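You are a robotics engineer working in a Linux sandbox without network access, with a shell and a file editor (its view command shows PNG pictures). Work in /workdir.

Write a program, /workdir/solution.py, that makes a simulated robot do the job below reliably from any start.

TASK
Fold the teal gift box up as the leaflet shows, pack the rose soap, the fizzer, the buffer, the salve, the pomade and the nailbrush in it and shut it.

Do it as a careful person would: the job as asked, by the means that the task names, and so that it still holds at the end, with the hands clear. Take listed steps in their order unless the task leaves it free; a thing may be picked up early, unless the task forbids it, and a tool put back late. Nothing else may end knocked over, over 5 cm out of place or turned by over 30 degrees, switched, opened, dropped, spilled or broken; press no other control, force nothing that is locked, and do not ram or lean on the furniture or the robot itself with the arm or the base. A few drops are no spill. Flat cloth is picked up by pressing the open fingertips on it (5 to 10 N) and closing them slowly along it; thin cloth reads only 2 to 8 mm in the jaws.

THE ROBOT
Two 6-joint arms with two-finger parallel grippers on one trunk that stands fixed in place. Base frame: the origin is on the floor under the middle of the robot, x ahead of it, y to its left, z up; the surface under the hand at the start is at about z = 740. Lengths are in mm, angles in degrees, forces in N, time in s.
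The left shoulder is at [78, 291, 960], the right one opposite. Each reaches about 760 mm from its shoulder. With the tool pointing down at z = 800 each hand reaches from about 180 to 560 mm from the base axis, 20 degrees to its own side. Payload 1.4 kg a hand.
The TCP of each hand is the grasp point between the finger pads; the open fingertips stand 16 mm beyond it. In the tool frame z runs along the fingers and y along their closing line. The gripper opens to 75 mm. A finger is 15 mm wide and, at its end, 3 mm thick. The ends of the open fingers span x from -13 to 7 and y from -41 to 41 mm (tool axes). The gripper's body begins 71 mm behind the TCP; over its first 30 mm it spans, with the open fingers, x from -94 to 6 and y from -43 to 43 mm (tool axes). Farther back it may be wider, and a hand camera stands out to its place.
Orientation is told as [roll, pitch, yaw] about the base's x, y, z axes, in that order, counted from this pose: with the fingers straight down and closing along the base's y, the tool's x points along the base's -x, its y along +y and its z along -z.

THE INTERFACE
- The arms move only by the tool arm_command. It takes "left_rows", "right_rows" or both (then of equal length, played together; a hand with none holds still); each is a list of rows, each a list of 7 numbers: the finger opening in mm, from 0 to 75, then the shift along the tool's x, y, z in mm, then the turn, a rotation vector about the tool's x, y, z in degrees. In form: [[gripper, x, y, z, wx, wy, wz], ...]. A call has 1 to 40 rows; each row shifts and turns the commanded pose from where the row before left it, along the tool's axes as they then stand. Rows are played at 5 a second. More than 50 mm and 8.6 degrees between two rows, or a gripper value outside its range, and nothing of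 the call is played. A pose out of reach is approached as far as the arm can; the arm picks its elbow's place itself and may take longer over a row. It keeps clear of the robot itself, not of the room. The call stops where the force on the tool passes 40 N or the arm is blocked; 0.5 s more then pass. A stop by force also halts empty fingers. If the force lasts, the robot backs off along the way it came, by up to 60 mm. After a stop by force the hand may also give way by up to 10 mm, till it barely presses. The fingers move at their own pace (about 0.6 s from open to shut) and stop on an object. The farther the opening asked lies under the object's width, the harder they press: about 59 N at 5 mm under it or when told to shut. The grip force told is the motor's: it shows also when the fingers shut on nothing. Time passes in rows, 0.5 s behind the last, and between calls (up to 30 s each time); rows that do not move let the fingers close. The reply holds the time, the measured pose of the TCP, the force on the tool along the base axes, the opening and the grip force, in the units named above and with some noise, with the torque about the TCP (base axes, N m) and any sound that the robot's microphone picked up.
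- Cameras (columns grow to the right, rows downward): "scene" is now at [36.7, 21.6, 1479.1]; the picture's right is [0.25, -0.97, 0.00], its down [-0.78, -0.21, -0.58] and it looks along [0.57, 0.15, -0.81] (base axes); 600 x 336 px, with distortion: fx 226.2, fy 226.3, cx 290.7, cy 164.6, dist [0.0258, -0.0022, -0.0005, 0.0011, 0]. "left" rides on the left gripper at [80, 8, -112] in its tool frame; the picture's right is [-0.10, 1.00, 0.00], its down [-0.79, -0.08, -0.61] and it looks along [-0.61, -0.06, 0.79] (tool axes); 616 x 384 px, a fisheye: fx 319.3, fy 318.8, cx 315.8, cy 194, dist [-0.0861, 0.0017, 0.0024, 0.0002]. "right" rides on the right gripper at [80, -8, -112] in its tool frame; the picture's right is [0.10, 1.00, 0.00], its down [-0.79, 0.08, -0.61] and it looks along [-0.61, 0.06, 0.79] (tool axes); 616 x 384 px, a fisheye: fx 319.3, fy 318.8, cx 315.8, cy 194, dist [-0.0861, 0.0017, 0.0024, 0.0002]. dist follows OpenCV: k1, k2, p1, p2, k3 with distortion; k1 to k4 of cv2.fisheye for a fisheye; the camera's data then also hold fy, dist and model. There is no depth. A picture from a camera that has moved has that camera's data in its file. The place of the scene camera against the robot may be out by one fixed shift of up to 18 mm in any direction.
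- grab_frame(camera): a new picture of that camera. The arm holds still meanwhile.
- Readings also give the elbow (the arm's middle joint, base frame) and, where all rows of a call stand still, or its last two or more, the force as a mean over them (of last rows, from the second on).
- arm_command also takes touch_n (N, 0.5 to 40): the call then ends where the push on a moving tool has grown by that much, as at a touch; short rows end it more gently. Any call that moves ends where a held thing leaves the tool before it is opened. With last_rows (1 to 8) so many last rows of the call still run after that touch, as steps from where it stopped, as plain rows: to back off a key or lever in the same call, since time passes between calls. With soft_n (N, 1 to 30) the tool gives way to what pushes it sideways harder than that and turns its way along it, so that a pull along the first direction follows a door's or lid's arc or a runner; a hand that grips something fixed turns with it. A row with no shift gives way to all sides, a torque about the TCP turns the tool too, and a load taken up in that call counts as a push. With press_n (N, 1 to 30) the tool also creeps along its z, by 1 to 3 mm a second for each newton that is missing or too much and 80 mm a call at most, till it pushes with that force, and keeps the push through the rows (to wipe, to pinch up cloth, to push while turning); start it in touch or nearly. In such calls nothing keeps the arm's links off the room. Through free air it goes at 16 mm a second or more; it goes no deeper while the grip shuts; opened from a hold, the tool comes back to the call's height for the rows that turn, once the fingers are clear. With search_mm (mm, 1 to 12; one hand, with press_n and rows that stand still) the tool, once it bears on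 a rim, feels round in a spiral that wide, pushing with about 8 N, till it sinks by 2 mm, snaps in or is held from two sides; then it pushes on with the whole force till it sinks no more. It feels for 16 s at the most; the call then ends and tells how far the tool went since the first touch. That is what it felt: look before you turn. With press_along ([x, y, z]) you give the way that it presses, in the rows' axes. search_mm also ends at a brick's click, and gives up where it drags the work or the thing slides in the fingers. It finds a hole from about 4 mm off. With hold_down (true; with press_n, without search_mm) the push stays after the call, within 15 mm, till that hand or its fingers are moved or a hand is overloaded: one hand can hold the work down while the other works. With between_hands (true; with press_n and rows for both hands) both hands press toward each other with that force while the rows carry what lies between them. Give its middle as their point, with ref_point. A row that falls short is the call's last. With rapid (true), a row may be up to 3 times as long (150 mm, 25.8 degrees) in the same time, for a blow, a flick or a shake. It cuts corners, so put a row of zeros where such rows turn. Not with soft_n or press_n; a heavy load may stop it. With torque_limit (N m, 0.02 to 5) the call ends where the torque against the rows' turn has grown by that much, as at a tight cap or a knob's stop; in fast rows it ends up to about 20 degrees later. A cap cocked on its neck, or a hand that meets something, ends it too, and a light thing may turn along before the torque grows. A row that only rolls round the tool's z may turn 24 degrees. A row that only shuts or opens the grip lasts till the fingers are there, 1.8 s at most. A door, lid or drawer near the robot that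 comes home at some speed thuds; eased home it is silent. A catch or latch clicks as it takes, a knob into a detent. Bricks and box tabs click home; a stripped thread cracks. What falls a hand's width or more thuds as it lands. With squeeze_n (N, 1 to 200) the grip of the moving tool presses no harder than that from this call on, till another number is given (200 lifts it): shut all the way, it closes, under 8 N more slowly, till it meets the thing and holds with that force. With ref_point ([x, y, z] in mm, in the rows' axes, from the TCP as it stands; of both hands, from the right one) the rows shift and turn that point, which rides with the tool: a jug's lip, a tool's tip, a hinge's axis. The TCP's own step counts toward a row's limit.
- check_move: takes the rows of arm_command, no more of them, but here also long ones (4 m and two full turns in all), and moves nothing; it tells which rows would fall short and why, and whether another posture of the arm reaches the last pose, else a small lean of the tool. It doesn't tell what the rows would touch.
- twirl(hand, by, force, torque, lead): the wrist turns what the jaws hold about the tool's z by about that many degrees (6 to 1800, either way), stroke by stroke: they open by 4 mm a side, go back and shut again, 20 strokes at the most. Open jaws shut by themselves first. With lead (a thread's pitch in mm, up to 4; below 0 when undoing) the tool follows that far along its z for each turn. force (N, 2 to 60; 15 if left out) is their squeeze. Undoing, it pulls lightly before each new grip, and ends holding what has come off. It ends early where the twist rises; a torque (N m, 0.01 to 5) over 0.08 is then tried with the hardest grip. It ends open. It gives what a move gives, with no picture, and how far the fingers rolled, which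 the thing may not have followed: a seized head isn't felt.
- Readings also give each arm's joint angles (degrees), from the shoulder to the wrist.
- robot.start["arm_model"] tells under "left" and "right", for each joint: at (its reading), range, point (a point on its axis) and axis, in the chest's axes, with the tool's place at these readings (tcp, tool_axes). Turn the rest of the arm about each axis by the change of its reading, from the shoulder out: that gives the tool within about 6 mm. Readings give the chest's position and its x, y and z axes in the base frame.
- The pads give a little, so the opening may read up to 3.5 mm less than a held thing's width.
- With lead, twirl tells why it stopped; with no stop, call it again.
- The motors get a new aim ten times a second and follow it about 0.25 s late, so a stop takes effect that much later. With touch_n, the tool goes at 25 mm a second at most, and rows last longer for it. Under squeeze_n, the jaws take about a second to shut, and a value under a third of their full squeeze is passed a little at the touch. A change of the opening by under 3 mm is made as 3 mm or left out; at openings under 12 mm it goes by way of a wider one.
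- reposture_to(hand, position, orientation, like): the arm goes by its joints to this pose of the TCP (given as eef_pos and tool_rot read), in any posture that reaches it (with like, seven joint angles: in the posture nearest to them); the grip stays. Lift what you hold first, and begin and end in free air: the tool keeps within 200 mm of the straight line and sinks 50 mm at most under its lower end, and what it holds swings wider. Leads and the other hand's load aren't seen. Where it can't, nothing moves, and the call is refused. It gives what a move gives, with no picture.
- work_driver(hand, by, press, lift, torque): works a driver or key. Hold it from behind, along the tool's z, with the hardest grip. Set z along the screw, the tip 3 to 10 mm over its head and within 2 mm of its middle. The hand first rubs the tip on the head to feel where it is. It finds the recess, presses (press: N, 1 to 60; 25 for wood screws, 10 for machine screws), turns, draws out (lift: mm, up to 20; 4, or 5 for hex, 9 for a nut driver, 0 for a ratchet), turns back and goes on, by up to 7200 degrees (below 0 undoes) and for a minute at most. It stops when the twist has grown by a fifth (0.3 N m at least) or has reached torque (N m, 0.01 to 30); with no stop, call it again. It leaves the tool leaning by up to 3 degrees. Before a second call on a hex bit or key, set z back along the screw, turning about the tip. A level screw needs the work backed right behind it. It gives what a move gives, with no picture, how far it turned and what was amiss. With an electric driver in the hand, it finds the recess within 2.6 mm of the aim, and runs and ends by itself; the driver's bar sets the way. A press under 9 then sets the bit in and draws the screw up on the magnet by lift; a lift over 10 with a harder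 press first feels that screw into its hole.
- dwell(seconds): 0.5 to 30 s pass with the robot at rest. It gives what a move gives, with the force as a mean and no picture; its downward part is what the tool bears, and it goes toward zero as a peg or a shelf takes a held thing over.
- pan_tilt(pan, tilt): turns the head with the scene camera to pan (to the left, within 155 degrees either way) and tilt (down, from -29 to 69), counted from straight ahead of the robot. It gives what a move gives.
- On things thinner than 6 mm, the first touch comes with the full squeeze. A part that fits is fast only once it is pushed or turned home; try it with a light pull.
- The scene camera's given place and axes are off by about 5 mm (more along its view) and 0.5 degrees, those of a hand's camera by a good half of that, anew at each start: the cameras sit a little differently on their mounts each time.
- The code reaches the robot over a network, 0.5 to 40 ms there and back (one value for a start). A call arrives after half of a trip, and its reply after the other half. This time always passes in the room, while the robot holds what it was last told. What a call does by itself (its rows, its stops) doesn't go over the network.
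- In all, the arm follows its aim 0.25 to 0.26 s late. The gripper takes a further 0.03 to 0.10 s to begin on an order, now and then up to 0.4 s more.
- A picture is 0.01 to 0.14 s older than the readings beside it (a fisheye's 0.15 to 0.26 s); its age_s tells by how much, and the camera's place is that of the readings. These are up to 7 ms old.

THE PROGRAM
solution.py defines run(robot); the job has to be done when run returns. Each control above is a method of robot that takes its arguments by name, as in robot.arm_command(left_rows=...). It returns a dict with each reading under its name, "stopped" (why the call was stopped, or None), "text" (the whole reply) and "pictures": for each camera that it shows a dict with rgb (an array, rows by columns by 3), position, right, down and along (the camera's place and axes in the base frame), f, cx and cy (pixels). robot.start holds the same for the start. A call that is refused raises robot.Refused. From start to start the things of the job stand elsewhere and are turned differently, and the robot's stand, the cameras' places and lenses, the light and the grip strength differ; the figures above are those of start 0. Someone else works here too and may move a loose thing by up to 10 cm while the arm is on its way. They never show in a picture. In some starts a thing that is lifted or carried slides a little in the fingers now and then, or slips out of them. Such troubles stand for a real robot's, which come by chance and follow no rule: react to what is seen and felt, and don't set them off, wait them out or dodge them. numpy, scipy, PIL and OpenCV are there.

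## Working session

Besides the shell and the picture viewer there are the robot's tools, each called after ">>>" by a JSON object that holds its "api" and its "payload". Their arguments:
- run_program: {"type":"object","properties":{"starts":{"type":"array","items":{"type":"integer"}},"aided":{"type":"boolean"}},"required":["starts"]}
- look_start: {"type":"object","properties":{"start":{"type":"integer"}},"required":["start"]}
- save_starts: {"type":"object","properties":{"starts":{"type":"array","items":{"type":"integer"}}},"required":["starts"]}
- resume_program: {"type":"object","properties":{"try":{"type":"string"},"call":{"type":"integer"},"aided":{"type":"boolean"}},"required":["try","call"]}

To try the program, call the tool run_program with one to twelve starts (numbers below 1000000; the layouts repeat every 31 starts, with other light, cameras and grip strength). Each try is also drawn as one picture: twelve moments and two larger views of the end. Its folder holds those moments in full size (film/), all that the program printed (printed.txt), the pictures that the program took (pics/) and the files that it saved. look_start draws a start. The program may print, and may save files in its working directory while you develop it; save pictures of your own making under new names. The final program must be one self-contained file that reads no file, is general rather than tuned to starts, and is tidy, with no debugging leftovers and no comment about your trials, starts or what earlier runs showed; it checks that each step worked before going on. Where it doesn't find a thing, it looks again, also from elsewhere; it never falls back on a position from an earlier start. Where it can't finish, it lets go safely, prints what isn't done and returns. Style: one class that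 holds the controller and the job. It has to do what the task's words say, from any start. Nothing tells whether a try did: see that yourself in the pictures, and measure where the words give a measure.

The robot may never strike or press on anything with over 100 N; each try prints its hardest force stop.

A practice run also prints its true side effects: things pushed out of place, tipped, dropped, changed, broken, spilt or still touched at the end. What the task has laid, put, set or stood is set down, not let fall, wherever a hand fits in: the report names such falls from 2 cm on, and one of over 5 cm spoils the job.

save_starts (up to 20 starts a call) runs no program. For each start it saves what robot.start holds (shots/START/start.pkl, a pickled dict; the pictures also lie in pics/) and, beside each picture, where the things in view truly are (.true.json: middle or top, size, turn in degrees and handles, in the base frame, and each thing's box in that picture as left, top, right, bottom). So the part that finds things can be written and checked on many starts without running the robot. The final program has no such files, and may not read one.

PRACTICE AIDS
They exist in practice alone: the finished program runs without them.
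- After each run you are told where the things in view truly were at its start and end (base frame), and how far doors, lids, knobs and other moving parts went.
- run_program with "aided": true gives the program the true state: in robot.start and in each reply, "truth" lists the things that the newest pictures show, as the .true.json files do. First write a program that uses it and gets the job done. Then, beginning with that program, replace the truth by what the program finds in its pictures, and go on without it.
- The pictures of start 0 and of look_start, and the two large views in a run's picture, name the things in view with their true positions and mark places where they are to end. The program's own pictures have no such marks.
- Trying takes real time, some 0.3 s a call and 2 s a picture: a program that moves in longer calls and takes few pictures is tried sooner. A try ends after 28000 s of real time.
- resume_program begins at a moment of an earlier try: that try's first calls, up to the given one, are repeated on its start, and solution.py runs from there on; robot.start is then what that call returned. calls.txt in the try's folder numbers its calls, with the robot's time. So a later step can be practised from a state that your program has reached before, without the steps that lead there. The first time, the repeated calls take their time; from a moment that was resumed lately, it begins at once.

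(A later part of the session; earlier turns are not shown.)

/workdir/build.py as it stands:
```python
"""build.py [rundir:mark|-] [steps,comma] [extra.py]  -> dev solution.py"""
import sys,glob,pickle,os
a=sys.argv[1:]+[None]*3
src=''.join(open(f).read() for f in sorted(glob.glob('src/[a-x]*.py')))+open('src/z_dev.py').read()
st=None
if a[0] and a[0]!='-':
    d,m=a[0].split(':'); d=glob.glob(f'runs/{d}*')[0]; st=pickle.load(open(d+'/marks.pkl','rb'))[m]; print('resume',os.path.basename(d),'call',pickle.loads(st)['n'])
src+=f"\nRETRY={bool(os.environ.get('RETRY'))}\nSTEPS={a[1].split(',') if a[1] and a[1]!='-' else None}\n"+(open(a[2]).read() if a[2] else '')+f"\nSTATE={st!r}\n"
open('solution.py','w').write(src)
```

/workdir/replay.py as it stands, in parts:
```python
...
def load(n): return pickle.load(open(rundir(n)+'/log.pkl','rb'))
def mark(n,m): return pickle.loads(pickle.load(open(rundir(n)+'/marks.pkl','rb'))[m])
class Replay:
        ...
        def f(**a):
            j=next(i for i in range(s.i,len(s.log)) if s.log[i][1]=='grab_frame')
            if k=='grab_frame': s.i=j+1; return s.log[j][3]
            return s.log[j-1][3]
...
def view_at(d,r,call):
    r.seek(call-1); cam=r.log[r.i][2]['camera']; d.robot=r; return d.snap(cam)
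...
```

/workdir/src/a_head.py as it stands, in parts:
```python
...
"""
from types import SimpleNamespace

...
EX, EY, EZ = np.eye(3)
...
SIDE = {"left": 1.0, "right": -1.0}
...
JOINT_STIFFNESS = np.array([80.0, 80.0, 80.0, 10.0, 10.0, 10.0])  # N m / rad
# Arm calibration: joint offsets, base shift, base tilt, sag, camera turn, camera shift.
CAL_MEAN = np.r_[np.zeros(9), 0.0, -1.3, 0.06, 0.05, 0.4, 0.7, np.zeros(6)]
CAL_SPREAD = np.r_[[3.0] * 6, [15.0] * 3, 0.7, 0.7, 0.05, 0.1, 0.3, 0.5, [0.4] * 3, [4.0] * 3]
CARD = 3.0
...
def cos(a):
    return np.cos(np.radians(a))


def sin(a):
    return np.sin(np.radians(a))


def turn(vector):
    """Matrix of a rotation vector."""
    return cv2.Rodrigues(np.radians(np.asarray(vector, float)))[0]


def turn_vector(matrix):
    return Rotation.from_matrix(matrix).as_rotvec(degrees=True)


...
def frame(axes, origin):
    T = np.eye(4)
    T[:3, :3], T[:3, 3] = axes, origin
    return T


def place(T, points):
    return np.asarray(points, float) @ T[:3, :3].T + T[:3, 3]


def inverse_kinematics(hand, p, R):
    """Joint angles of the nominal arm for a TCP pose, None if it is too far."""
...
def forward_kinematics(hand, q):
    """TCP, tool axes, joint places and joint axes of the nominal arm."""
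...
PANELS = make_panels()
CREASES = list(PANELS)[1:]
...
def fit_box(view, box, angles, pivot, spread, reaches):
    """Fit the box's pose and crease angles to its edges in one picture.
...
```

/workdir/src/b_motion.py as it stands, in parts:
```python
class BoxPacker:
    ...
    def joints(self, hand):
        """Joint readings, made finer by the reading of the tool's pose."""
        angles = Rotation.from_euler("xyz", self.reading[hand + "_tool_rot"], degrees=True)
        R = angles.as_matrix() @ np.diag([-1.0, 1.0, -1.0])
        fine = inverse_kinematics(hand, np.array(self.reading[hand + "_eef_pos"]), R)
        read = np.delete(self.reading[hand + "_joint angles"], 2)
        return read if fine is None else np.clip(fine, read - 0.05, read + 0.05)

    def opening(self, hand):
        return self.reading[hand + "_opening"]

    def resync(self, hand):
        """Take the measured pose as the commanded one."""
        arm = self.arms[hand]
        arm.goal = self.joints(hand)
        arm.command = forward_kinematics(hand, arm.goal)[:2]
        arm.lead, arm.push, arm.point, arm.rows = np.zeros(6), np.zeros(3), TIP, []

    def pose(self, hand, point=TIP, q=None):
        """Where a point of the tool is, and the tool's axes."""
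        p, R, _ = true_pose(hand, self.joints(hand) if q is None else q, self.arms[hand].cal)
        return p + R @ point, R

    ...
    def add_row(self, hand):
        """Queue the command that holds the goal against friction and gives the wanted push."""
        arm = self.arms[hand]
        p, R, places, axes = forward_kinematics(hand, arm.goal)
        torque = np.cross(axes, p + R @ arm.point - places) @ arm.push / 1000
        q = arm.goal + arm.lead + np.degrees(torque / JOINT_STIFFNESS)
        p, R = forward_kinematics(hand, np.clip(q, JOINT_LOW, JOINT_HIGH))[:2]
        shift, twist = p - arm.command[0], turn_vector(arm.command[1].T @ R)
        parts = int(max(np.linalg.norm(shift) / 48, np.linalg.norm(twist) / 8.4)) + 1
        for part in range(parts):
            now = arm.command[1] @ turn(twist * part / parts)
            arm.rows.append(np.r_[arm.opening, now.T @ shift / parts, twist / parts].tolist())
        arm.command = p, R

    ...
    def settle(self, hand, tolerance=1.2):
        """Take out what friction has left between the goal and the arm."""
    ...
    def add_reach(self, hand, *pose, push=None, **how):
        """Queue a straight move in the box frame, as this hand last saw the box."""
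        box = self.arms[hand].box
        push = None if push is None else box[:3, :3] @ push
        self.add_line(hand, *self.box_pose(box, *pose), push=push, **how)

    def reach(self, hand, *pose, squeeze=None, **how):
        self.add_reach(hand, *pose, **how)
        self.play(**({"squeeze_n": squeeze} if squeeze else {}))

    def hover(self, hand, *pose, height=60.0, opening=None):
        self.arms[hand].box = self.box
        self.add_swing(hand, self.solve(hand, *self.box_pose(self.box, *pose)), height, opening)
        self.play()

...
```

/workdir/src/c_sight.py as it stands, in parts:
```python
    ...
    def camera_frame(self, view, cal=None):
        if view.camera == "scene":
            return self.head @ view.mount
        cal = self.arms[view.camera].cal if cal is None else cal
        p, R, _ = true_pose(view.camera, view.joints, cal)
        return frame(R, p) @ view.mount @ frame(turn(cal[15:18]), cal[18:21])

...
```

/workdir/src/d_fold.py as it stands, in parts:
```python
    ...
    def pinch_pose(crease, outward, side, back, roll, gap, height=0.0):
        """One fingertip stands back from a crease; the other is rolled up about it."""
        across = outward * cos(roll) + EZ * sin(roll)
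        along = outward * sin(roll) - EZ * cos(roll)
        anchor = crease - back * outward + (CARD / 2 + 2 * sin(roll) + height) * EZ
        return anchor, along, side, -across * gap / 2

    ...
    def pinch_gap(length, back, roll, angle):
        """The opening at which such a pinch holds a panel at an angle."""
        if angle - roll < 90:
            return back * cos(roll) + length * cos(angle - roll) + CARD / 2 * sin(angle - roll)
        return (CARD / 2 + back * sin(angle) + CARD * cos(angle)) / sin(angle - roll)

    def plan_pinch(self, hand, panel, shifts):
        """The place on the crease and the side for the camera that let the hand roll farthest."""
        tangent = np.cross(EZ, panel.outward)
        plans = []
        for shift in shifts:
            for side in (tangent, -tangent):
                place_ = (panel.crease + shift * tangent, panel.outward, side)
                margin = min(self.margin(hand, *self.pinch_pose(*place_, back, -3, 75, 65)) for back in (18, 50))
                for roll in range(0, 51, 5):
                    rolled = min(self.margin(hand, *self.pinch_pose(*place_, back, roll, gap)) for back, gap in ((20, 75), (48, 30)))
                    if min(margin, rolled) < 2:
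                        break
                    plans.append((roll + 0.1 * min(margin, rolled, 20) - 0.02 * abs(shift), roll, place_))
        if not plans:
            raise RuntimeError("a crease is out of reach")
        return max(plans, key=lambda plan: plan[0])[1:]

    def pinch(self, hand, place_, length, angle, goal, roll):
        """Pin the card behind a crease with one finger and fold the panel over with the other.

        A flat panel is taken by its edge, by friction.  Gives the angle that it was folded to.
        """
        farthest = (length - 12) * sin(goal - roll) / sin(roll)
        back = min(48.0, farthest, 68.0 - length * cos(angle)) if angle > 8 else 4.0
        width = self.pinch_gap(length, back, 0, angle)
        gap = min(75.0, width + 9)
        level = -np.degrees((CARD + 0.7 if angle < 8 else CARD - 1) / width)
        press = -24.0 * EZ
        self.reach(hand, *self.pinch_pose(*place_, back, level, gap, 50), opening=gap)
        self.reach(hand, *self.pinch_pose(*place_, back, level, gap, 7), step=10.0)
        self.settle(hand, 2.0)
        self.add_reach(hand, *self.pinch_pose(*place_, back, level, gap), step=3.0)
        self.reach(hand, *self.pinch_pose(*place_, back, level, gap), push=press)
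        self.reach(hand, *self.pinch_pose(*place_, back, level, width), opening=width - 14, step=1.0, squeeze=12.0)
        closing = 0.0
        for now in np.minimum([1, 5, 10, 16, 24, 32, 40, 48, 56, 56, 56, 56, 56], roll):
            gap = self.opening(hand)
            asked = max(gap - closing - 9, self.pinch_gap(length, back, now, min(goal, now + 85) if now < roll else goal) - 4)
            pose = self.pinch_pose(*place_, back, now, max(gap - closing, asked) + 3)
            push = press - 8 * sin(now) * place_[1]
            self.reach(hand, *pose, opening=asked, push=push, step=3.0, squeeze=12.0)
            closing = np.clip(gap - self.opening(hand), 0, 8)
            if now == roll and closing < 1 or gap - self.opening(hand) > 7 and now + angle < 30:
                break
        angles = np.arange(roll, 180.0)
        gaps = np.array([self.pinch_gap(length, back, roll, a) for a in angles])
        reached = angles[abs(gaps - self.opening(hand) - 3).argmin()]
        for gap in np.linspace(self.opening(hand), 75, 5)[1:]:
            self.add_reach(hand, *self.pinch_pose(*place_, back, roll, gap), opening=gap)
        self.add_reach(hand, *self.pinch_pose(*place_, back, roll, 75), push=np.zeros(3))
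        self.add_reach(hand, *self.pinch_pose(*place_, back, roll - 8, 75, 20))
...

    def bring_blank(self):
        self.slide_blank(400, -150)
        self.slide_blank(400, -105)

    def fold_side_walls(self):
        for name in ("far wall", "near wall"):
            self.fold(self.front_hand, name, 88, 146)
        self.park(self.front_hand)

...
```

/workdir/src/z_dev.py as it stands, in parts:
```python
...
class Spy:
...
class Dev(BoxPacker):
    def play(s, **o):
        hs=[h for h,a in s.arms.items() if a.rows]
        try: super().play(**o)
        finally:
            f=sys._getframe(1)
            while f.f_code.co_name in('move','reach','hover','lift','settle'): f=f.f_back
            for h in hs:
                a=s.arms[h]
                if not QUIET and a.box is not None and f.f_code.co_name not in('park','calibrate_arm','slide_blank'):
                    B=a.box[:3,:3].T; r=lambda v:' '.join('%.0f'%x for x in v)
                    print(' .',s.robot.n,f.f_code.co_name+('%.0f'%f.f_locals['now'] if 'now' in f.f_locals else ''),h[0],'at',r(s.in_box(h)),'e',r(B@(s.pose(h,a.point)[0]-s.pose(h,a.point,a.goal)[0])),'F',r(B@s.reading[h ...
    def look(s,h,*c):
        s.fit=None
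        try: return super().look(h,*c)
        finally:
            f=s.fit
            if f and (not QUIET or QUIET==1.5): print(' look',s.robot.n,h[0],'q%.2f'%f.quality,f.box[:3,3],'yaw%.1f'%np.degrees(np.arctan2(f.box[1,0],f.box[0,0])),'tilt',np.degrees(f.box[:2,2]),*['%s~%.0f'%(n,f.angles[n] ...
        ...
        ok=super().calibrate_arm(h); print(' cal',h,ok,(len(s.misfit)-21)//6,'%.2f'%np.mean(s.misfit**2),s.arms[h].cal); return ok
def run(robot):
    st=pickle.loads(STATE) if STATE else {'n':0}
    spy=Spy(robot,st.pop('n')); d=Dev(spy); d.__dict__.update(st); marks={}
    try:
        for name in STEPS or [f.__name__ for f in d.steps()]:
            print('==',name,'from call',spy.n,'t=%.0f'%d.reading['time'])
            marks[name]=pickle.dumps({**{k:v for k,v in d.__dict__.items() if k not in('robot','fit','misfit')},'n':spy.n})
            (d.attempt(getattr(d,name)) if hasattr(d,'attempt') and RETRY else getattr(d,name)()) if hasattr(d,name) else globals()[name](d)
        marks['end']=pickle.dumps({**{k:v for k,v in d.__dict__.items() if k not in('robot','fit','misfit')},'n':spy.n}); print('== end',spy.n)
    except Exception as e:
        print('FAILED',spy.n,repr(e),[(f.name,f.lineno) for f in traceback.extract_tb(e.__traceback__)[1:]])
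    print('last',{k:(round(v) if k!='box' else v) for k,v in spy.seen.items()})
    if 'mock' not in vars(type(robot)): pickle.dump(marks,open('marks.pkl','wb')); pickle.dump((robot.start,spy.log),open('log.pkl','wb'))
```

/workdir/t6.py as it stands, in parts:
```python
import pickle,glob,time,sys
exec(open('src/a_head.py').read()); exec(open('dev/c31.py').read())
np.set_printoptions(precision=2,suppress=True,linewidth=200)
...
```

View /workdir/v/a.png

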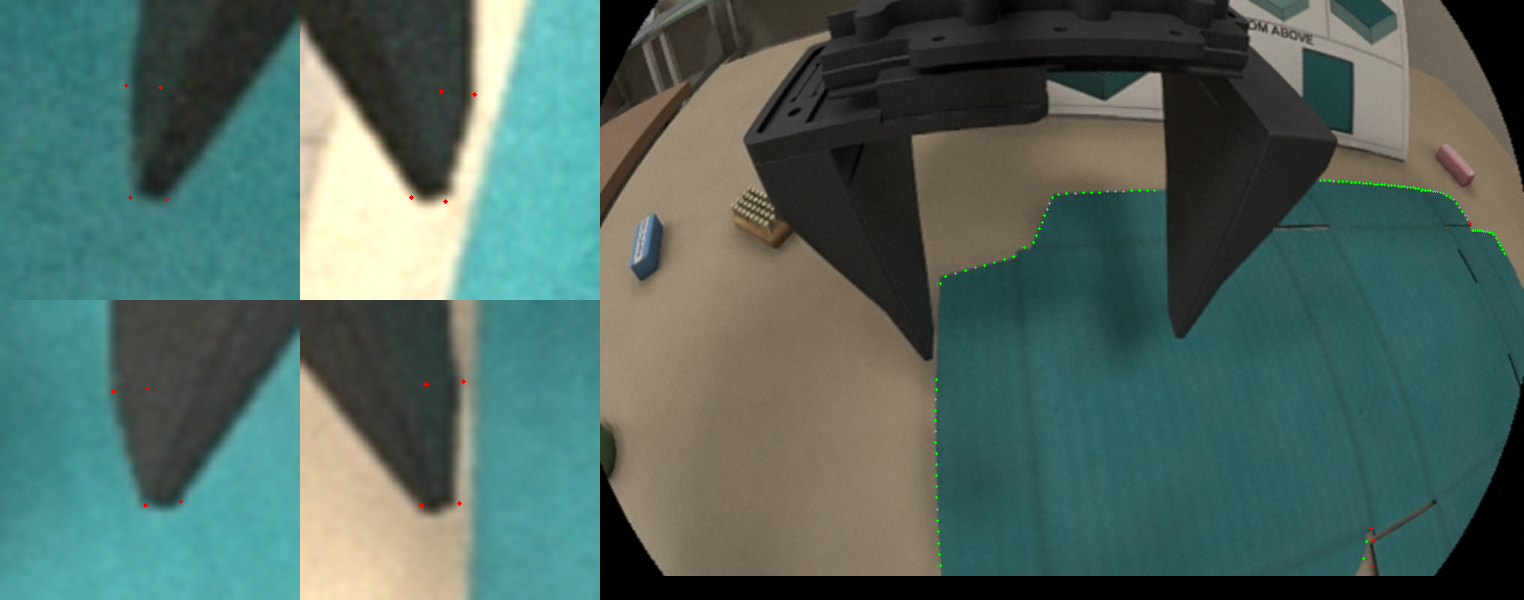

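```bash
cd /workdir && cat > /tmp/t.py <<'E'
exec(open('/workdir/replay.py').read())
np.set_printoptions(precision=2)
r=Replay('021'); d=Dev(Spy(r,0)); d.__dict__.update(mark('021','bring_blank'))
spread = np.r_[25, 25, 15, 4, 4, 4, [0.1] * len(CREASES)]
def torques(hand,q,com=(10,0,62)):
    _, R, places, axes = forward_kinematics(hand, q)
    middles = np.vstack([(places[1:4] + places[2:5]) / 2, places[4] + R @ np.array(com,float)])
    weights = np.array([1.3, 0.9, 0.45, 1.15]) * 9.81e-3; t=np.zeros(6)
    for j in range(1,6):
        k=min(j,4); lever = weights[k - 1 :] @ (middles[k - 1 :] - places[j]); t[j]=(lever[0] * axes[j, 1] - lever[1] * axes[j, 0])
    return t
for h in SIDE:
    S=[]; prev=None
    for c in [l[0] for l in r.log if l[1]=='grab_frame' and l[2]['camera']==h and l[0]<96]:
        v=view_at(d,r,c); tip=d.pose(h)[0]; f=fit_box(v,d.box,d.angles,tip,spread,(25,12,6,3,3))
        seen = np.linalg.inv(f.information[:6, :6] + np.diag(spread[:6] ** -2)); doubt = seen + np.diag([0.4] * 3 + [0.08] * 3) ** 2
        v.way=np.sign(v.joints-(prev if prev is not None and c<88 else np.array([-45.0, 5.0, 92.0, 75.0, 90.0, 0.0]))); prev=v.joints
        S.append((v,tip,f.box,np.linalg.cholesky(np.linalg.inv(doubt)).T))
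    for mode in ('none','grav','way','gain','sin'):
        def misfit(x):
            cal=x[:21]; E=[(cal-CAL_MEAN)/CAL_SPREAD,x[21:]/.5]
            for v,tip,box,w in S:
                c=cal.copy(); c[:6]+=x[21:]*{'none':0,'grav':np.tanh(torques(h,v.joints)/.05),'way':v.way,'gain':(v.joints-[30,40,90,40,90,0])/50,'sin':((v.joints-[30,40,90,40,90,0])/50)**2}[mode]
                D=frame(v.axes,v.eye)@np.linalg.inv(d.camera_frame(v,c))@d.box@np.linalg.inv(box)
                E.append(w@np.r_[place(D,tip)-tip,turn_vector(D[:3,:3])])
            return np.concatenate(E)
        o=least_squares(misfit,np.r_[d.arms[h].cal,np.zeros(6)],max_nfev=10); print(h,mode,'%.0f'%(2*o.cost),o.x[11:15],o.x[21:])
E
python3 /tmp/t.py
```

```text
left none 147 [0.03 0.16 0.38 0.56] [0. 0. 0. 0. 0. 0.]
left grav 143 [0.03 0.14 0.43 0.57] [-0.    0.01  0.01 -0.04 -0.02  0.12]
left way 84 [0.04 0.11 0.35 0.43] [-0.16 -0.   -0.02 -0.08 -0.06 -0.09]
left gain 126 [0.03 0.12 0.49 0.49] [-0.16 -0.29 -0.06  0.15 -0.04 -0.08]
left sin 132 [0.04 0.12 0.45 0.56] [ 0.16 -0.26  0.11 -0.45  0.02 -0.01]
right none 337 [0.1  0.07 0.42 0.74] [0. 0. 0. 0. 0. 0.]
right grav 318 [0.1  0.05 0.32 0.97] [-0.   -0.01  0.02  0.05 -0.12  0.19]
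right way 317 [0.1  0.03 0.27 0.5 ] [-0.06 -0.05 -0.   -0.02 -0.14 -0.06]
right gain 272 [-0.    0.15 -0.09  0.53] [-0.69  0.36 -0.2  -0.49  0.06 -0.03]
right sin 281 [0.09 0.08 0.38 0.77] [-1.04  0.93 -0.21 -0.17 -0.47  0.01]
```

```bash
cd /workdir && python3 - <<'E'
s=open('src/a_head.py').read()
s=s.replace("# Arm calibration","JOINT_GIVE = np.array([0.02, 0.02, 0.03, 0.55, 0.6, 0.6])  # degrees / N m, unseen by the motors\n# Arm calibration")
open('src/a_head.py','w').write(s)
s=open('src/b_motion.py').read()
s=s.replace('''        """Joint readings, made finer by the reading of the tool's pose."""''','''        """Joint readings, made finer by the tool's pose, less what a push bends the arm by."""''')
s=s.replace('''        return read if fine is None else np.clip(fine, read - 0.05, read + 0.05)
''','''        read = read if fine is None else np.clip(fine, read - 0.05, read + 0.05)
        return read - self.arms[hand].bend
''').replace('''        arm.goal = self.joints(hand)
''','''        arm.bend = np.zeros(6)
        arm.goal = self.joints(hand)
''').replace('''        q = arm.goal + arm.lead + np.degrees''','''        arm.bend = torque * JOINT_GIVE
        q = arm.goal + arm.lead + arm.bend + np.degrees''')
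open('src/b_motion.py','w').write(s)
s=open('src/d_fold.py').read()
s=s.replace("if angle > 8 else 4.0","if angle > 8 else 15.0").replace("press = -24.0 * EZ","press = -18.0 * EZ").replace("push = press - 8 * sin(now) * place_[1]","push = press + (8 * EZ - 3 * place_[1]) * sin(now)").replace("squeeze=12.0","squeeze=10.0").replace("now + angle < 30","now + angle < 22")
open('src/d_fold.py','w').write(s)
E
python3 build.py 022:fold_side_walls fold_side_walls,fold_wings
```

```text
resume 022_start31 call 121
```

>>> {"api": "resume_program", "payload": {"try": "022_start31", "call": 121, "aided": true}}

```text
start 31: the program ran to its end; ended at 267 s after 3 calls; force stops 0; side effects: none; picture: runs/026_start31/film.png
truly, at the start (base frame, mm): teal gift box middle [359.0, 27.0, 741.0], turned -3.0 degrees; rose soap middle [613.0, -288.0, 750.0], turned -164.0 degrees; teal gift box inside top [359.0, 28.0, 743.0], turned -3.0 degrees; fizzer middle [375.0, -283.0, 750.0], turned 110.0 degrees; buffer middle [538.0, 491.0, 750.0], turned -153.0 degrees; salve middle [450.0, -396.0, 749.0], turned -7.0 degrees; pomade middle [365.0, 473.0, 749.0], turned -169.0 degrees; nailbrush middle [549.0, 362.0, 750.0], turned -120.0 degrees; teal gift box lid flap middle [375.0, 330.0, 741.0], turned to 0.0 degrees (shut 90.0, open 0.0); teal gift box left lid wing middle [260.0, 243.0, 741.0], turned to 0.0 degrees (shut 90.0, open 0.0); teal gift box lid middle [370.0, 234.0, 741.0], turned to 0.0 degrees (shut 90.0, open 0.0); teal gift box inner wall middle [351.0, -135.0, 741.0], turned to -0.0 degrees (shut 90.0, open 0.0); teal gift box wall top middle [352.0, -107.0, 741.0], turned to -0.0 degrees (shut 90.0, open 0.0); teal gift box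 left back ear middle [244.0, 139.0, 741.0], turned to 0.0 degrees (shut 90.0, open 0.0); teal gift box right lid wing middle [481.0, 231.0, 741.0], turned to 0.0 degrees (shut 90.0, open 0.0); teal gift box front wall middle [354.0, -79.0, 741.0], turned to -0.0 degrees (shut 90.0, open 0.0)
truly, at the end (base frame, mm): teal gift box middle [399.0, -98.0, 742.0], turned -1.0 degrees; rose soap middle [613.0, -288.0, 750.0], turned -164.0 degrees; teal gift box inside top [399.0, -96.0, 743.0], turned -1.0 degrees; fizzer middle [378.0, -337.0, 750.0], turned 90.0 degrees; buffer middle [538.0, 491.0, 750.0], turned -153.0 degrees; salve middle [450.0, -396.0, 749.0], turned -7.0 degrees; pomade middle [365.0, 473.0, 749.0], turned -169.0 degrees; nailbrush middle [549.0, 362.0, 750.0], turned -120.0 degrees; teal gift box right side middle [520.0, -101.0, 742.0], turned to 0.0 degrees (shut 90.0, open 0.0); teal gift box right front ear middle [517.0, -208.0, 742.0], turned to 0.0 degrees (shut 90.0, open 0.0); teal gift box right back ear middle [523.0, 5.0, 742.0], turned to 0.0 degrees (shut 90.0, open 0.0); teal gift box front wall middle [397.0, -204.0, 742.0], turned to 0.0 degrees (shut 90.0, open 0.0); teal gift box back wall middle [402.0, 8.0, 742.0], turned to -0.0 degrees (shut 90.0, open 0.0); teal gift box wall top middle [396.0, -232.0, 742.0], turned to 0.0 degrees (shut 90.0, open 0.0); teal gift box inner wall middle [395.0, -259.0, 742.0], turned to 0.0 degrees (shut 90.0, open 0.0); teal gift box left side middle [278.0, -95.0, 742.0], turned to 0.0 degrees (shut 90.0, open 0.0)
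truly, parts that move: teal gift box lid flap turns from 90 (shut) to 0 (open) degrees: 0 at the start, 0 to 0.1 on the way, 0.1 at the end; teal gift box left lid wing turns from 90 (shut) to 0 (open) degrees: 0 at the start, 0 to 0 on the way, 0 at the end; teal gift box lid turns from 90 (shut) to 0 (open) degrees: 0 at the start, 0 to 0 on the way, 0 at the end; teal gift box inner wall turns from 90 (shut) to 0 (open) degrees: -0 at the start, -0 to -0 on the way, 0 at the end; teal gift box wall top turns from 90 (shut) to 0 (open) degrees: -0 at the start, -0 to -0 on the way, 0 at the end; teal gift box left back ear turns from 90 (shut) to 0 (open) degrees: 0 at the start, 0 to 0 on the way, 0 at the end; teal gift box right lid wing turns from 90 (shut) to 0 (open) degrees: 0 at the start, 0 to 0 on the way, 0 at the end; teal gift box front wall turns from 90 (shut) to 0 (open) degrees: -0 at the start, -0 to -0 on the way, 0 at the end
== fold_side_walls from call 121 t=260
 . 122 fold r at 85 0 68 e 1 0 0 F -3 -2 -0 g75/75 f0 box=399,-98,y-1,t0
FAILED 124 AttributeError("'types.SimpleNamespace' object has no attribute 'bend'") [('fold_side_walls', 924), ('fold', 902), ('look', 972), ('look', 696), ('snap', 615), ('spheres', 452), ('joints', 430)]
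last {'box': array([399., -98.,  -1.,   0.])}
```

```bash
cd /workdir && python3 - <<'E'
s=open('src/z_dev.py').read()
s=s.replace("d=Dev(spy); d.__dict__.update(st); marks={}","d=Dev(spy); restore(d,st); marks={}")
s=s.replace("def run(robot):","""def restore(d,st):
    for h,a in st.pop('arms',{}).items(): d.arms[h].__dict__.update(a.__dict__)
    d.__dict__.update(st)
def run(robot):""")
open('src/z_dev.py','w').write(s)
E
python3 build.py 022:fold_side_walls fold_side_walls,fold_wings; N=0 python3 mock.py
```

```text
resume 022_start31 call 121

calls 108 time 412 warnings 10
```

>>> {"api": "resume_program", "payload": {"try": "022_start31", "call": 121, "aided": true}}

```text
start 31: the program ran to its end; ended at 369 s after 69 calls; force stops 0; side effects: none; picture: runs/027_start31/film.png
truly, at the start (base frame, mm): teal gift box middle [359.0, 27.0, 741.0], turned -3.0 degrees; rose soap middle [613.0, -288.0, 750.0], turned -164.0 degrees; teal gift box inside top [359.0, 28.0, 743.0], turned -3.0 degrees; fizzer middle [375.0, -283.0, 750.0], turned 110.0 degrees; buffer middle [538.0, 491.0, 750.0], turned -153.0 degrees; salve middle [450.0, -396.0, 749.0], turned -7.0 degrees; pomade middle [365.0, 473.0, 749.0], turned -169.0 degrees; nailbrush middle [549.0, 362.0, 750.0], turned -120.0 degrees; teal gift box lid flap middle [375.0, 330.0, 741.0], turned to 0.0 degrees (shut 90.0, open 0.0); teal gift box left lid wing middle [260.0, 243.0, 741.0], turned to 0.0 degrees (shut 90.0, open 0.0); teal gift box lid middle [370.0, 234.0, 741.0], turned to 0.0 degrees (shut 90.0, open 0.0); teal gift box inner wall middle [351.0, -135.0, 741.0], turned to -0.0 degrees (shut 90.0, open 0.0); teal gift box wall top middle [352.0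, -107.0, 741.0], turned to -0.0 degrees (shut 90.0, open 0.0); teal gift box left back ear middle [244.0, 139.0, 741.0], turned to 0.0 degrees (shut 90.0, open 0.0); teal gift box right lid wing middle [481.0, 231.0, 741.0], turned to 0.0 degrees (shut 90.0, open 0.0); teal gift box front wall middle [354.0, -79.0, 741.0], turned to -0.0 degrees (shut 90.0, open 0.0)
truly, at the end (base frame, mm): teal gift box middle [388.0, -98.0, 742.0], turned -3.0 degrees; rose soap middle [613.0, -288.0, 750.0], turned -164.0 degrees; teal gift box inside top [388.0, -97.0, 743.0], turned -3.0 degrees; fizzer middle [378.0, -337.0, 750.0], turned 90.0 degrees; buffer middle [538.0, 491.0, 750.0], turned -153.0 degrees; salve middle [450.0, -396.0, 749.0], turned -7.0 degrees; pomade middle [365.0, 473.0, 749.0], turned -169.0 degrees; nailbrush middle [549.0, 362.0, 750.0], turned -120.0 degrees; teal gift box right side middle [509.0, -105.0, 744.0], turned to 6.2 degrees (shut 90.0, open 0.0); teal gift box right front ear middle [503.0, -212.0, 744.0], turned to 0.0 degrees (shut 90.0, open 0.0); teal gift box right back ear middle [515.0, 1.0, 744.0], turned to 0.0 degrees (shut 90.0, open 0.0); teal gift box front wall middle [382.0, -204.0, 742.0], turned to 0.0 degrees (shut 90.0, open 0.0); teal gift box back wall middle [394.0, 8.0, 742.0], turned to -0.0 degrees (shut 90.0, open 0.0); teal gift box wall top middle [380.0, -232.0, 742.0], turned to 0.0 degrees (shut 90.0, open 0.0); teal gift box inner wall middle [379.0, -260.0, 742.0], turned to 0.0 degrees (shut 90.0, open 0.0); teal gift box left side middle [267.0, -92.0, 742.0], turned to 0.0 degrees (shut 90.0, open 0.0)
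truly, parts that move: teal gift box lid flap turns from 90 (shut) to 0 (open) degrees: 0 at the start, 0 to 0.1 on the way, 0.1 at the end; teal gift box left lid wing turns from 90 (shut) to 0 (open) degrees: 0 at the start, 0 to 0 on the way, 0 at the end; teal gift box lid turns from 90 (shut) to 0 (open) degrees: 0 at the start, 0 to 0 on the way, 0 at the end; teal gift box inner wall turns from 90 (shut) to 0 (open) degrees: -0 at the start, -0 to -0 on the way, 0 at the end; teal gift box wall top turns from 90 (shut) to 0 (open) degrees: -0 at the start, -0 to -0 on the way, 0 at the end; teal gift box left back ear turns from 90 (shut) to 0 (open) degrees: 0 at the start, 0 to 0 on the way, 0 at the end; teal gift box right lid wing turns from 90 (shut) to 0 (open) degrees: 0 at the start, 0 to 0.1 on the way, 0.1 at the end; teal gift box front wall turns from 90 (shut) to 0 (open) degrees: -0 at the start, -0 to 0.2 on the way, 0 at the end
1 r at 85 0 5 e 3 1 2 F 4 1 18 g58/49 f9 far wall=9
 . 152 pinch5 r at 85 0 5 e 3 0 2 F 4 -0 18 g58/49 f9 far wall=12
 . 153 pinch10 r at 85 1 5 e 4 1 2 F 5 1 15 g58/49 f7 far wall=17
 . 154 pinch16 r at 84 -1 4 e 2 -1 1 F 2 -1 15 g50/48 f0 box=390,-98,y-3,t0 far wall=5
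 . 155 pinch16 r at 45 -1 67 e -1 -1 -1 F -9 -3 0 g75/75 f0 
 look 157 r q0.93 [ 391.1 -105.5  739.1] yaw-3.4 tilt [ 0.1 -0.1] far wall~6(5) 
 . 158 pinch r at 79 -2 52 e -2 -2 -1 F -9 -2 -1 g75/73 f0 
 . 159 pinch r at 80 -1 8 e -1 -1 -2 F 0 -0 2 g75/73 f0 
 . 160 pinch r at 79 -1 7 e -3 -1 -3 F -1 -1 1 g75/73 f0 
 . 161 pinch r at 80 0 10 e -2 0 0 F -8 -3 -1 g75/73 f0 
 . 162 pinch r at 81 -0 6 e -0 0 3 F -11 -4 22 g74/73 f0 
 . 163 pinch r at 83 1 6 e 2 1 3 F 2 -0 18 g60/50 f8 
 . 164 pinch1 r at 83 1 6 e 2 1 3 F 3 -1 19 g59/50 f8 far wall=9
 . 165 pinch5 r at 84 1 6 e 3 1 3 F 4 -1 18 g59/50 f6 far wall=11
 . 166 pinch10 r at 85 0 6 e 3 1 2 F 3 0 17 g56/50 f7 far wall=17
 . 167 pinch16 r at 84 -0 5 e 2 -0 1 F 1 -1 14 g45/44 f0 far wall=6
 . 168 pinch16 r at 46 -1 67 e -1 -1 -1 F -7 -3 -0 g75/75 f0 
 look 170 r q0.94 [ 390.9 -105.8  739.2] yaw-3.5 tilt [ 0. -0.] far wall~6(6) 
 . 171 pinch r at 79 -2 53 e -2 -2 -0 F -9 -3 1 g75/73 f0 
 . 172 pinch r at 80 -1 8 e -1 -1 -2 F 0 -1 3 g75/73 f0 
 . 173 pinch r at 78 -1 7 e -3 -1 -3 F -7 -4 1 g75/73 f0 
 . 174 pinch r at 81 -1 8 e -1 -1 -2 F -9 -4 1 g75/73 f0 
 . 175 pinch r at 81 -1 7 e -1 -1 -3 F 8 3 1 g75/73 f0 
 . 176 pinch r at 79 -2 6 e -2 -2 4 F -6 -2 20 g74/73 f0 
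 . 177 pinch r at 82 -2 6 e 0 -2 3 F 3 0 18 g61/50 f7 
 . 178 pinch1 r at 82 -1 6 e 1 -1 3 F 4 0 18 g61/52 f6 far wall=9
 . 179 pinch5 r at 83 -2 6 e 1 -2 3 F 3 -0 18 g58/52 f9 far wall=12
 . 180 pinch10 r at 86 -1 6 e 4 -1 3 F 4 -1 19 g58/47 f7 far wall=18
 . 181 pinch16 r at 82 -2 4 e 0 -2 1 F -1 -2 15 g50/49 f0 far wall=6
 . 182 pinch24 r at 84 -2 5 e 2 -2 1 F 3 -1 14 g32/33 f0 
 . 183 pinch32 r at 84 -3 4 e 2 -3 -0 F 4 0 11 g14/15 f0 
 . 184 pinch40 r at 86 -3 6 e 4 -3 2 F 2 -2 17 g14/13 f0 
 . 185 pinch48 r at 85 -3 6 e 4 -3 1 F 4 -0 13 g12/12 f0 
 . 186 pinch50 r at 84 -3 5 e 3 -3 0 F 5 0 11 g3/3 f0 
 . 187 pinch50 r at 86 -3 7 e 5 -3 3 F 5 -1 11 g3/3 f0 
 . 188 pinch50 r at 44 -2 65 e -2 -2 -3 F -10 -3 0 g75/75 f0 box=388,-98,y-3,t0
 look 190 r q0.94 [ 389.9 -106.3  739.4] yaw-3.7 tilt [ 0.  -0.1] far wall~6(6) 
FAILED 190 RuntimeError('the far wall does not stay up') [('fold_side_walls', 924), ('fold', 916)]
last {'box': array([388., -98.,  -3.,   0.]), 'far wall': 6}
```

```bash
cd /workdir && python3 - <<'E'
s=open('src/d_fold.py').read()
s=s.replace("if angle > 8 else 15.0","if angle > 8 else 10.0").replace("press = -18.0 * EZ","press, squeeze = (-26.0 * EZ, 18.0) if angle < 8 else (-20.0 * EZ, 12.0)").replace("push = press + (8 * EZ - 3 * place_[1]) * sin(now)","push = press * min(1, 0.45 / sin(now)) - 2 * place_[1] * sin(now)").replace("squeeze=10.0","squeeze=squeeze").replace("gap - closing - 9","gap - closing - 12")
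open('src/d_fold.py','w').write(s)
s=open('src/z_dev.py').read()
s=s.replace("""                    print(' .',""","""                    if 'now' in f.f_locals and f.f_code.co_name=='pinch':
                        e=B@(s.pose(h,a.point)[0]-s.pose(h,a.point,a.goal)[0]); print('[%.0f e%.0f,%.0f g%.0f f%.0f %s]'%(f.f_locals['now'],e@f.f_locals['place_'][1],e[2],s.opening(h),s.reading[h+'_finger_force'],' '.join(v for k,v in s.robot.new.items() if k!='box')),end=''); s.robot.new={k:v for k,v in s.robot.new.items() if k=='box'}; continue
                    if f.f_code.co_name=='pinch': continue
                    print(' .',""")
open('src/z_dev.py','w').write(s)
E
python3 build.py 022:fold_side_walls fold_side_walls,fold_wings; N=0 python3 mock.py
```

```text
resume 022_start31 call 121

calls 108 time 416 warnings 10
```

>>> {"api": "resume_program", "payload": {"try": "022_start31", "call": 121, "aided": true}}

```text
start 31: the program ran to its end; ended at 380 s after 86 calls; force stops 0; side effects: gift is still touched; gift right side is still touched; picture: runs/028_start31/film.png
truly, at the start (base frame, mm): teal gift box middle [359.0, 27.0, 741.0], turned -3.0 degrees; rose soap middle [613.0, -288.0, 750.0], turned -164.0 degrees; teal gift box inside top [359.0, 28.0, 743.0], turned -3.0 degrees; fizzer middle [375.0, -283.0, 750.0], turned 110.0 degrees; buffer middle [538.0, 491.0, 750.0], turned -153.0 degrees; salve middle [450.0, -396.0, 749.0], turned -7.0 degrees; pomade middle [365.0, 473.0, 749.0], turned -169.0 degrees; nailbrush middle [549.0, 362.0, 750.0], turned -120.0 degrees; teal gift box lid flap middle [375.0, 330.0, 741.0], turned to 0.0 degrees (shut 90.0, open 0.0); teal gift box left lid wing middle [260.0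, 243.0, 741.0], turned to 0.0 degrees (shut 90.0, open 0.0); teal gift box lid middle [370.0, 234.0, 741.0], turned to 0.0 degrees (shut 90.0, open 0.0); teal gift box inner wall middle [351.0, -135.0, 741.0], turned to -0.0 degrees (shut 90.0, open 0.0); teal gift box wall top middle [352.0, -107.0, 741.0], turned to -0.0 degrees (shut 90.0, open 0.0); teal gift box left back ear middle [244.0, 139.0, 741.0], turned to 0.0 degrees (shut 90.0, open 0.0); teal gift box right lid wing middle [481.0, 231.0, 741.0], turned to 0.0 degrees (shut 90.0, open 0.0); teal gift box front wall middle [354.0, -79.0, 741.0], turned to -0.0 degrees (shut 90.0, open 0.0)
truly, at the end (base frame, mm): teal gift box middle [374.0, -95.0, 741.0], turned -5.0 degrees; rose soap middle [613.0, -288.0, 750.0], turned -164.0 degrees; teal gift box inside top [374.0, -93.0, 743.0], turned -5.0 degrees; fizzer middle [378.0, -337.0, 750.0], turned 90.0 degrees; buffer middle [538.0, 491.0, 750.0], turned -153.0 degrees; salve middle [450.0, -396.0, 749.0], turned -7.0 degrees; pomade middle [365.0, 473.0, 749.0], turned -169.0 degrees; nailbrush middle [549.0, 362.0, 750.0], turned -120.0 degrees; teal gift box right side middle [462.0, -103.0, 765.0], turned to 108.8 degrees (shut 90.0, open 0.0); teal gift box right front ear middle [453.0, -210.0, 765.0], turned to 0.4 degrees (shut 90.0, open 0.0); teal gift box right back ear middle [471.0, 3.0, 765.0], turned to 0.4 degrees (shut 90.0, open 0.0); teal gift box front wall middle [365.0, -201.0, 742.0], turned to 0.1 degrees (shut 90.0, open 0.0); teal gift box back wall middle [383.0, 11.0, 742.0], turned to 0.0 degrees (shut 90.0, open 0.0); teal gift box wall top middle [363.0, -229.0, 742.0], turned to -0.0 degrees (shut 90.0, open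 0.0); teal gift box inner wall middle [360.0, -256.0, 742.0], turned to -0.0 degrees (shut 90.0, open 0.0); teal gift box left side middle [253.0, -84.0, 742.0], turned to 0.0 degrees (shut 90.0, open 0.0)
truly, parts that move: teal gift box lid flap turns from 90 (shut) to 0 (open) degrees: 0 at the start, 0 to 0.1 on the way, 0.1 at the end; teal gift box left lid wing turns from 90 (shut) to 0 (open) degrees: 0 at the start, 0 to 0 on the way, 0 at the end; teal gift box lid turns from 90 (shut) to 0 (open) degrees: 0 at the start, 0 to 0 on the way, 0 at the end; teal gift box inner wall turns from 90 (shut) to 0 (open) degrees: -0 at the start, -0 to -0 on the way, -0 at the end; teal gift box wall top turns from 90 (shut) to 0 (open) degrees: -0 at the start, -0 to -0 on the way, -0 at the end; teal gift box left back ear turns from 90 (shut) to 0 (open) degrees: 0 at the start, 0 to 0 on the way, 0 at the end; teal gift box right lid wing turns from 90 (shut) to 0 (open) degrees: 0 at the start, 0 to 0.1 on the way, 0.1 at the end; teal gift box front wall turns from 90 (shut) to 0 (open) degrees: -0 at the start, -0 to 0.3 on the way, 0.1 at the end
== fold_side_walls from call 121 t=260
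 . 122 fold r at 84 0 69 e 0 0 1 F -6 -4 -0 g75/75 f0 box=399,-98,y-1,t0
 look 124 r q0.93 [ 400.9 -103.9  739. ] yaw-1.7 tilt [ 0.  -0.1] far wall~0(0) 
[1 e1,2 g52 f15 6][5 e2,1 g52 f14 10][10 e2,2 g52 f17 16][16 e2,1 g52 f15 22][24 e3,-1 g38 f0 5][32 e5,-1 g19 f0 ][40 e6,2 g8 f0 ][48 e7,3 g8 f0 ][50 e4,-0 g0 f0 ][50 e5,3 g0 f0 ][50 e-3,-0 g75 f0 ] look 141 r q0.94 [ 395.3 -104.7  739.2] yaw-2.4 tilt [ 0. -0.] far wall~7(5) box=394,-97,y-2,t0
[1 e1,2 g53 f15 11][5 e1,2 g53 f17 16][10 e1,1 g52 f16 22][16 e4,0 g47 f10 28][24 e11,3 g46 f15 36][32 e10,3 g45 f14 44][40 e4,3 g44 f15 50][48 e5,4 g44 f14 58][50 e4,3 g44 f14 60][50 e-2,-0 g75 f0 27] look 159 r q0.95 [ 390.9 -104.   738.9] yaw-3.5 tilt [-0.  -0.1] far wall~27(27) box=390,-97,y-3,t0
[1 e2,3 g60 f9 32][5 e4,3 g58 f8 39][10 e6,2 g53 f7 46][16 e9,0 g43 f5 48][24 e16,4 g41 f10 56][32 e7,3 g39 f14 64][40 e5,5 g38 f7 72][48 e5,6 g36 f10 82][50 e6,7 g36 f9 84][50 e-3,-1 g75 f0 40] look 177 r q0.93 [ 372.9 -101.8  738.8] yaw-5.4 tilt [ 0.  -0.1] far wall~42(40) box=371,-94,y-5,t0
[1 e-5,4 g46 f2 70][5 e-1,3 g33 f3 90][10 e-1,3 g33 f1 95][16 e-2,2 g33 f0 100][24 e-2,1 g30 f0 110][32 e-0,3 g29 f0 116][40 e-1,1 g26 f0 125][48 e0,3 g22 f0 134][50 e2,3 g14 f5 141 -8 -8][50 e4,5 g14 f5 -11 -11][50 e-2,-1 g75 f0 76 0 0] look 196 r q0.84 [ 374.1 -102.2  739.5] yaw-5.4 tilt [-0.1 -0.1] far wall~79(76) box=373,-95,y-5,t0
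[1 e0,3 g50 f0 85][5 e1,2 g50 f0 90][10 e1,2 g50 f0 95][16 e-1,1 g49 f0 100][24 e-1,1 g46 f0 109]FAILED 207 RuntimeError('the right hand cannot reach') [('fold_side_walls', 924), ('fold', 908), ('pinch', 883), ('reach', 574), ('add_reach', 571), ('add_line', 493)]
last {'box': array([373., -95.,  -5.,   0.]), 'far wall': 109, 'far front ear': 0, 'far back ear': 0}
```

```bash
cd /workdir && cat > /tmp/t.py <<'E'
exec(open('/workdir/replay.py').read())
run,mk='028','fold_side_walls'
st,log=load(run); r=Replay(run); d=Dev(Spy(r,0)); restore(d,mark(run,mk)); h='right'
p,R=d.arms[h].command
for n,k,a,o in log:
    if k=='arm_command' and h+'_rows' in a:
        for row in a[h+'_rows']: p=p+R@row[1:4]; R=R@turn(row[4:])
        d.reading=o
        q=d.joints(h); P,RR,pl,ax=forward_kinematics(h,q)
        tau=np.radians(inverse_kinematics(h,p,R)-q)*JOINT_STIFFNESS
        A=P+RR@[0,0,16]; J=np.c_[np.cross(ax,A-pl)/1000,ax]; w=1/np.array([.4,1,.8,.1,.1,.1])
        W=-np.linalg.lstsq(np.vstack([J*w[:,None],np.c_[np.zeros((3,3)),np.eye(3)/.3]]),np.r_[tau*w,0,0,0],rcond=None)[0]
        T={t['name'][14:]:t for t in o['truth']}
        if 160<=n<=175: print(n,len(a[h+'_rows']),T['']['centre'][:2],T['right side']['now'],o[h+'_opening'],o[h+'_finger_force'],W[:3],W[3:].round(2)*10,tau)
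E
python3 /tmp/t.py
```

```text
160 2 [549.0, 362.0] 27.3 74.6 0.1 [-0.4  0.4 -0.3] [-0.3 -1.2 -0.1] [-0.3  1.4 -1.7  0.1  0.  -0. ]
161 5 [549.0, 362.0] 27.3 74.6 0.0 [-0.2  0.1  0.9] [-0.2 -0.9  0.2] [-0.1  1.5 -1.   0.1  0.   0. ]
162 1 [549.0, 362.0] 27.3 74.6 0.1 [-0.2 -0.1 -0.1] [ 1.5 -0.7  0.7] [ 0.   1.2 -1.6  0.1  0.1  0.1]
163 1 [549.0, 362.0] 27.3 74.6 0.0 [-0.1 -0.3 -2.9] [2.5 0.5 0.6] [ 0.2 -1.2 -1.2  0.   0.1  0.1]
164 9 [549.0, 362.0] 27.3 74.6 0.4 [-3.1 -1.2 22.5] [ 2.8  0.4 -0.7] [ 0.2 10.2  3.  -0.8  1.2  0.2]
165 4 [549.0, 362.0] 28.2 61.9 8.6 [-2.5 -0.9 20.3] [ 3.5  1.  -0.3] [ 0.2  8.7  3.2 -0.7  1.2  0.2]
166 1 [549.0, 362.0] 32.3 60.1 8.7 [-1.9 -1.5 20.3] [4.6 1.5 0.4] [ 0.6  8.4  3.8 -0.4  1.2  0.2]
167 2 [549.0, 362.0] 38.9 58.0 7.9 [-1.4 -1.3 19.6] [4.1 1.1 0.8] [0.5 8.6 3.7 0.2 1.  0.1]
168 2 [549.0, 362.0] 45.6 53.3 7.3 [-0.8 -1.2 19.4] [3.3 1.5 1.1] [ 0.5  8.2  4.8  0.6  0.7 -0. ]
169 2 [549.0, 362.0] 47.9 42.6 4.7 [ 1.2 -0.8 16.7] [2.9 0.5 2.1] [ 0.6  8.1  4.2  1.5  0.3 -0.1]
170 3 [549.0, 362.0] 56.5 41.3 10.0 [ 4.6 -0.8 14.9] [2.3 2.1 3.7] [ 1.2  7.2  6.3  2.4 -0.  -0.1]
171 3 [549.0, 362.0] 63.8 39.0 13.5 [ 3.3 -0.3 13.6] [1.6 1.6 0.8] [ 0.9  6.6  5.5  2.3 -0.2 -0.4]
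172 3 [549.0, 362.0] 72.2 38.0 7.0 [ 2.7 -0.8 13. ] [1.6 1.3 1. ] [ 1.   6.4  4.6  2.4 -0.4 -0.4]
173 3 [549.0, 362.0] 81.6 35.6 9.7 [ 1.5 -1.7 13.8] [1.8 1.9 2.2] [ 1.1  7.   3.9  2.5 -0.4 -0.4]
174 1 [549.0, 362.0] 84.0 35.6 9.3 [ 2.  -1.6 13.3] [1.7 2.  1.9] [ 1.2  6.9  3.9  2.5 -0.5 -0.5]
175 20 [549.0, 362.0] 40.2 74.6 0.0 [-0.2  0.5 -0.9] [ 0.2 -1.4 -0.2] [-0.2  1.3 -1.9  0.1  0.  -0. ]
```

```bash
cd /workdir && python3 - <<'E'
s=open('src/d_fold.py').read()
a=s.index("    def plan_pinch"); b=s.index("    def bring_blank")
s=s[:a]+'''    def plan_pinch(self, hand, panel, shifts, angle, goal):
        """The pinch, among places along a crease, in which the hand can roll farthest."""
        tangent = np.cross(EZ, panel.outward)
        plans = []
        for shift, side in product(shifts, (tangent, -tangent)):
            spot = panel.crease + shift * tangent, panel.outward, side
            margin = self.margin(hand, *self.pinch_pose(*spot, 45, 0, 75, 65))
            for roll in range(10, 51, 4):
                back = (panel.length - 12) * sin(goal - roll) / sin(roll)
                back = min(back, 48.0, 68.0 - panel.length * cos(angle), 12.0 + angle)
                gaps = [self.pinch_gap(panel.length, back, roll, a) for a in (roll + angle, goal)]
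                poses = [(back, -3, 75, 8), (back, roll, 70, 0)] + [(back, roll, g) for g in gaps]
                worst = min(margin, *(self.margin(hand, *self.pinch_pose(*spot, *p)) for p in poses))
                if worst > 2:
                    merit = roll + 0.1 * min(worst, 20) - 0.02 * abs(shift)
                    plans.append(SimpleNamespace(spot=spot, back=back, roll=roll, merit=merit))
        if not plans:
            raise RuntimeError("a crease is out of reach")
        return max(plans, key=lambda plan: plan.merit)

    def pinch(self, hand, plan, length, angle, goal):
        """Pin the card behind a crease with one finger and fold the panel over with the other.

        A flat panel is taken by its edge, by friction.  Gives the angle that it was folded to.
        """
        pose = partial(self.pinch_pose, *plan.spot, plan.back)
        gap_at = partial(self.pinch_gap, length, plan.back)
        width = gap_at(0, angle)
        gap = min(75.0, width + 10)
        level = -np.degrees((CARD + 0.7 if angle < 8 else 1.5) / width)
        press = -26.0 * EZ
        self.add_reach(hand, *pose(level, gap, 8 + length * sin(angle)), opening=gap, step=10.0)
        self.reach(hand, *pose(level, gap, 7), step=10.0)
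        self.settle(hand, 2.5)
        self.add_reach(hand, *pose(level, gap), step=3.0)
        self.reach(hand, *pose(level, gap), push=press)
        closing = 8.0
        for roll in np.minimum([level, 1, 5, 10, 16, 23, 30, 37, 44] + [50] * 6, plan.roll):
            gap = self.opening(hand)
            least = gap_at(roll, goal - 1.2 * (plan.roll - roll)) - 4
            asked = max(gap - closing - 10, least)
            squeeze = 11.0 if angle < 8 else 15.0 if gap < gap_at(roll, 125) else 9.0
            push = press * 0.45 / max(sin(roll), 0.45) - 2 * sin(roll) * plan.spot[1]
            middle = max(gap - closing, asked) + 2
            self.reach(hand, *pose(roll, middle), opening=asked, push=push, step=2.0, squeeze=squeeze)
            closing = gap - self.opening(hand)
            if roll == plan.roll and closing < 1 or closing > 8 and 0 < roll < 30 - 3 * angle:
                break
            closing = np.clip(closing, 0, 8) if roll > 0 or angle > 38 else 0.0
        angles = np.arange(roll, 180.0)
        reached = min(angles, key=lambda a: abs(gap_at(roll, a) - self.opening(hand) - 3))
        for gap in np.linspace(self.opening(hand), 70, 6)[1:]:
            self.add_reach(hand, *pose(roll, gap), opening=gap, push=press * 0.2 * (gap < 70))
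        self.add_reach(hand, *pose(roll - 10, 70, 20))
        self.reach(hand, *self.pinch_pose(*plan.spot, 45, 0, 75, 65), opening=75.0)
        return reached

    def fold(self, hand, name, rest, limit, shifts=(0, -35, 35)):
        """Fold a flat panel over, at most to limit, until it stays near the angle rest."""
        panel = PANELS[name]
        plan = self.plan_pinch(hand, panel, shifts, self.angles[name], limit)
        self.hover(hand, *self.pinch_pose(*plan.spot, 45, 0, 75, 65), opening=75.0)
        self.look(hand, name)
        for _ in range(9):
            angle = self.angles[name]
            if angle > rest - 4:
                return
            goal = min(limit, 18 + rest / self.set_share)
            side, plan = plan.spot[2], self.plan_pinch(hand, panel, shifts, angle, goal)
            if side @ plan.spot[2] < 0:
                self.hover(hand, *self.pinch_pose(*plan.spot, 45, 0, 75, 65))
                self.look(hand)
            reached = self.pinch(hand, plan, panel.length, angle, goal)
            self.angles[name] = max(angle, (reached - 18) * self.set_share)
            self.look(hand, name)
            if reached > goal - 6 and angle > 30:
                self.set_share = float(np.clip(self.angles[name] / (goal - 18), 0.5, 0.9))
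            if goal == limit and 60 < angle > self.angles[name] - 3:
                break
        if self.angles[name] < rest - 20:
            raise RuntimeError(f"the {name} does not stay up")

'''+s[b:]
s=s.replace("88, 146)","88, 155)")
open('src/d_fold.py','w').write(s)
s=open('src/a_head.py').read()
s=s.replace("from types import","from functools import partial\nfrom itertools import product\nfrom types import")
open('src/a_head.py','w').write(s)
s=open('src/z_dev.py').read()
s=s.replace("'now' in f.f_locals and f.f_code.co_name=='pinch'","'roll' in f.f_locals and f.f_code.co_name=='pinch'").replace("%(f.f_locals['now'],e@f.f_locals['place_'][1]","%(f.f_locals['roll'],e@f.f_locals['plan'].spot[1]")
s=s.replace("print('[%.0f e","(f.f_locals['roll']>9 and 'reached' not in f.f_locals) and print('[%.0f e")
open('src/z_dev.py','w').write(s)
E
python3 build.py 022:fold_side_walls fold_side_walls,fold_wings; N=0 python3 mock.py
```

```text
resume 022_start31 call 121
FAILED 127 RuntimeError('the right hand cannot reach') [('fold_side_walls', 933), ('fold', 917), ('pinch', 898), ('add_reach', 573), ('add_line', 495)]
calls 6 time 273 warnings 5
```

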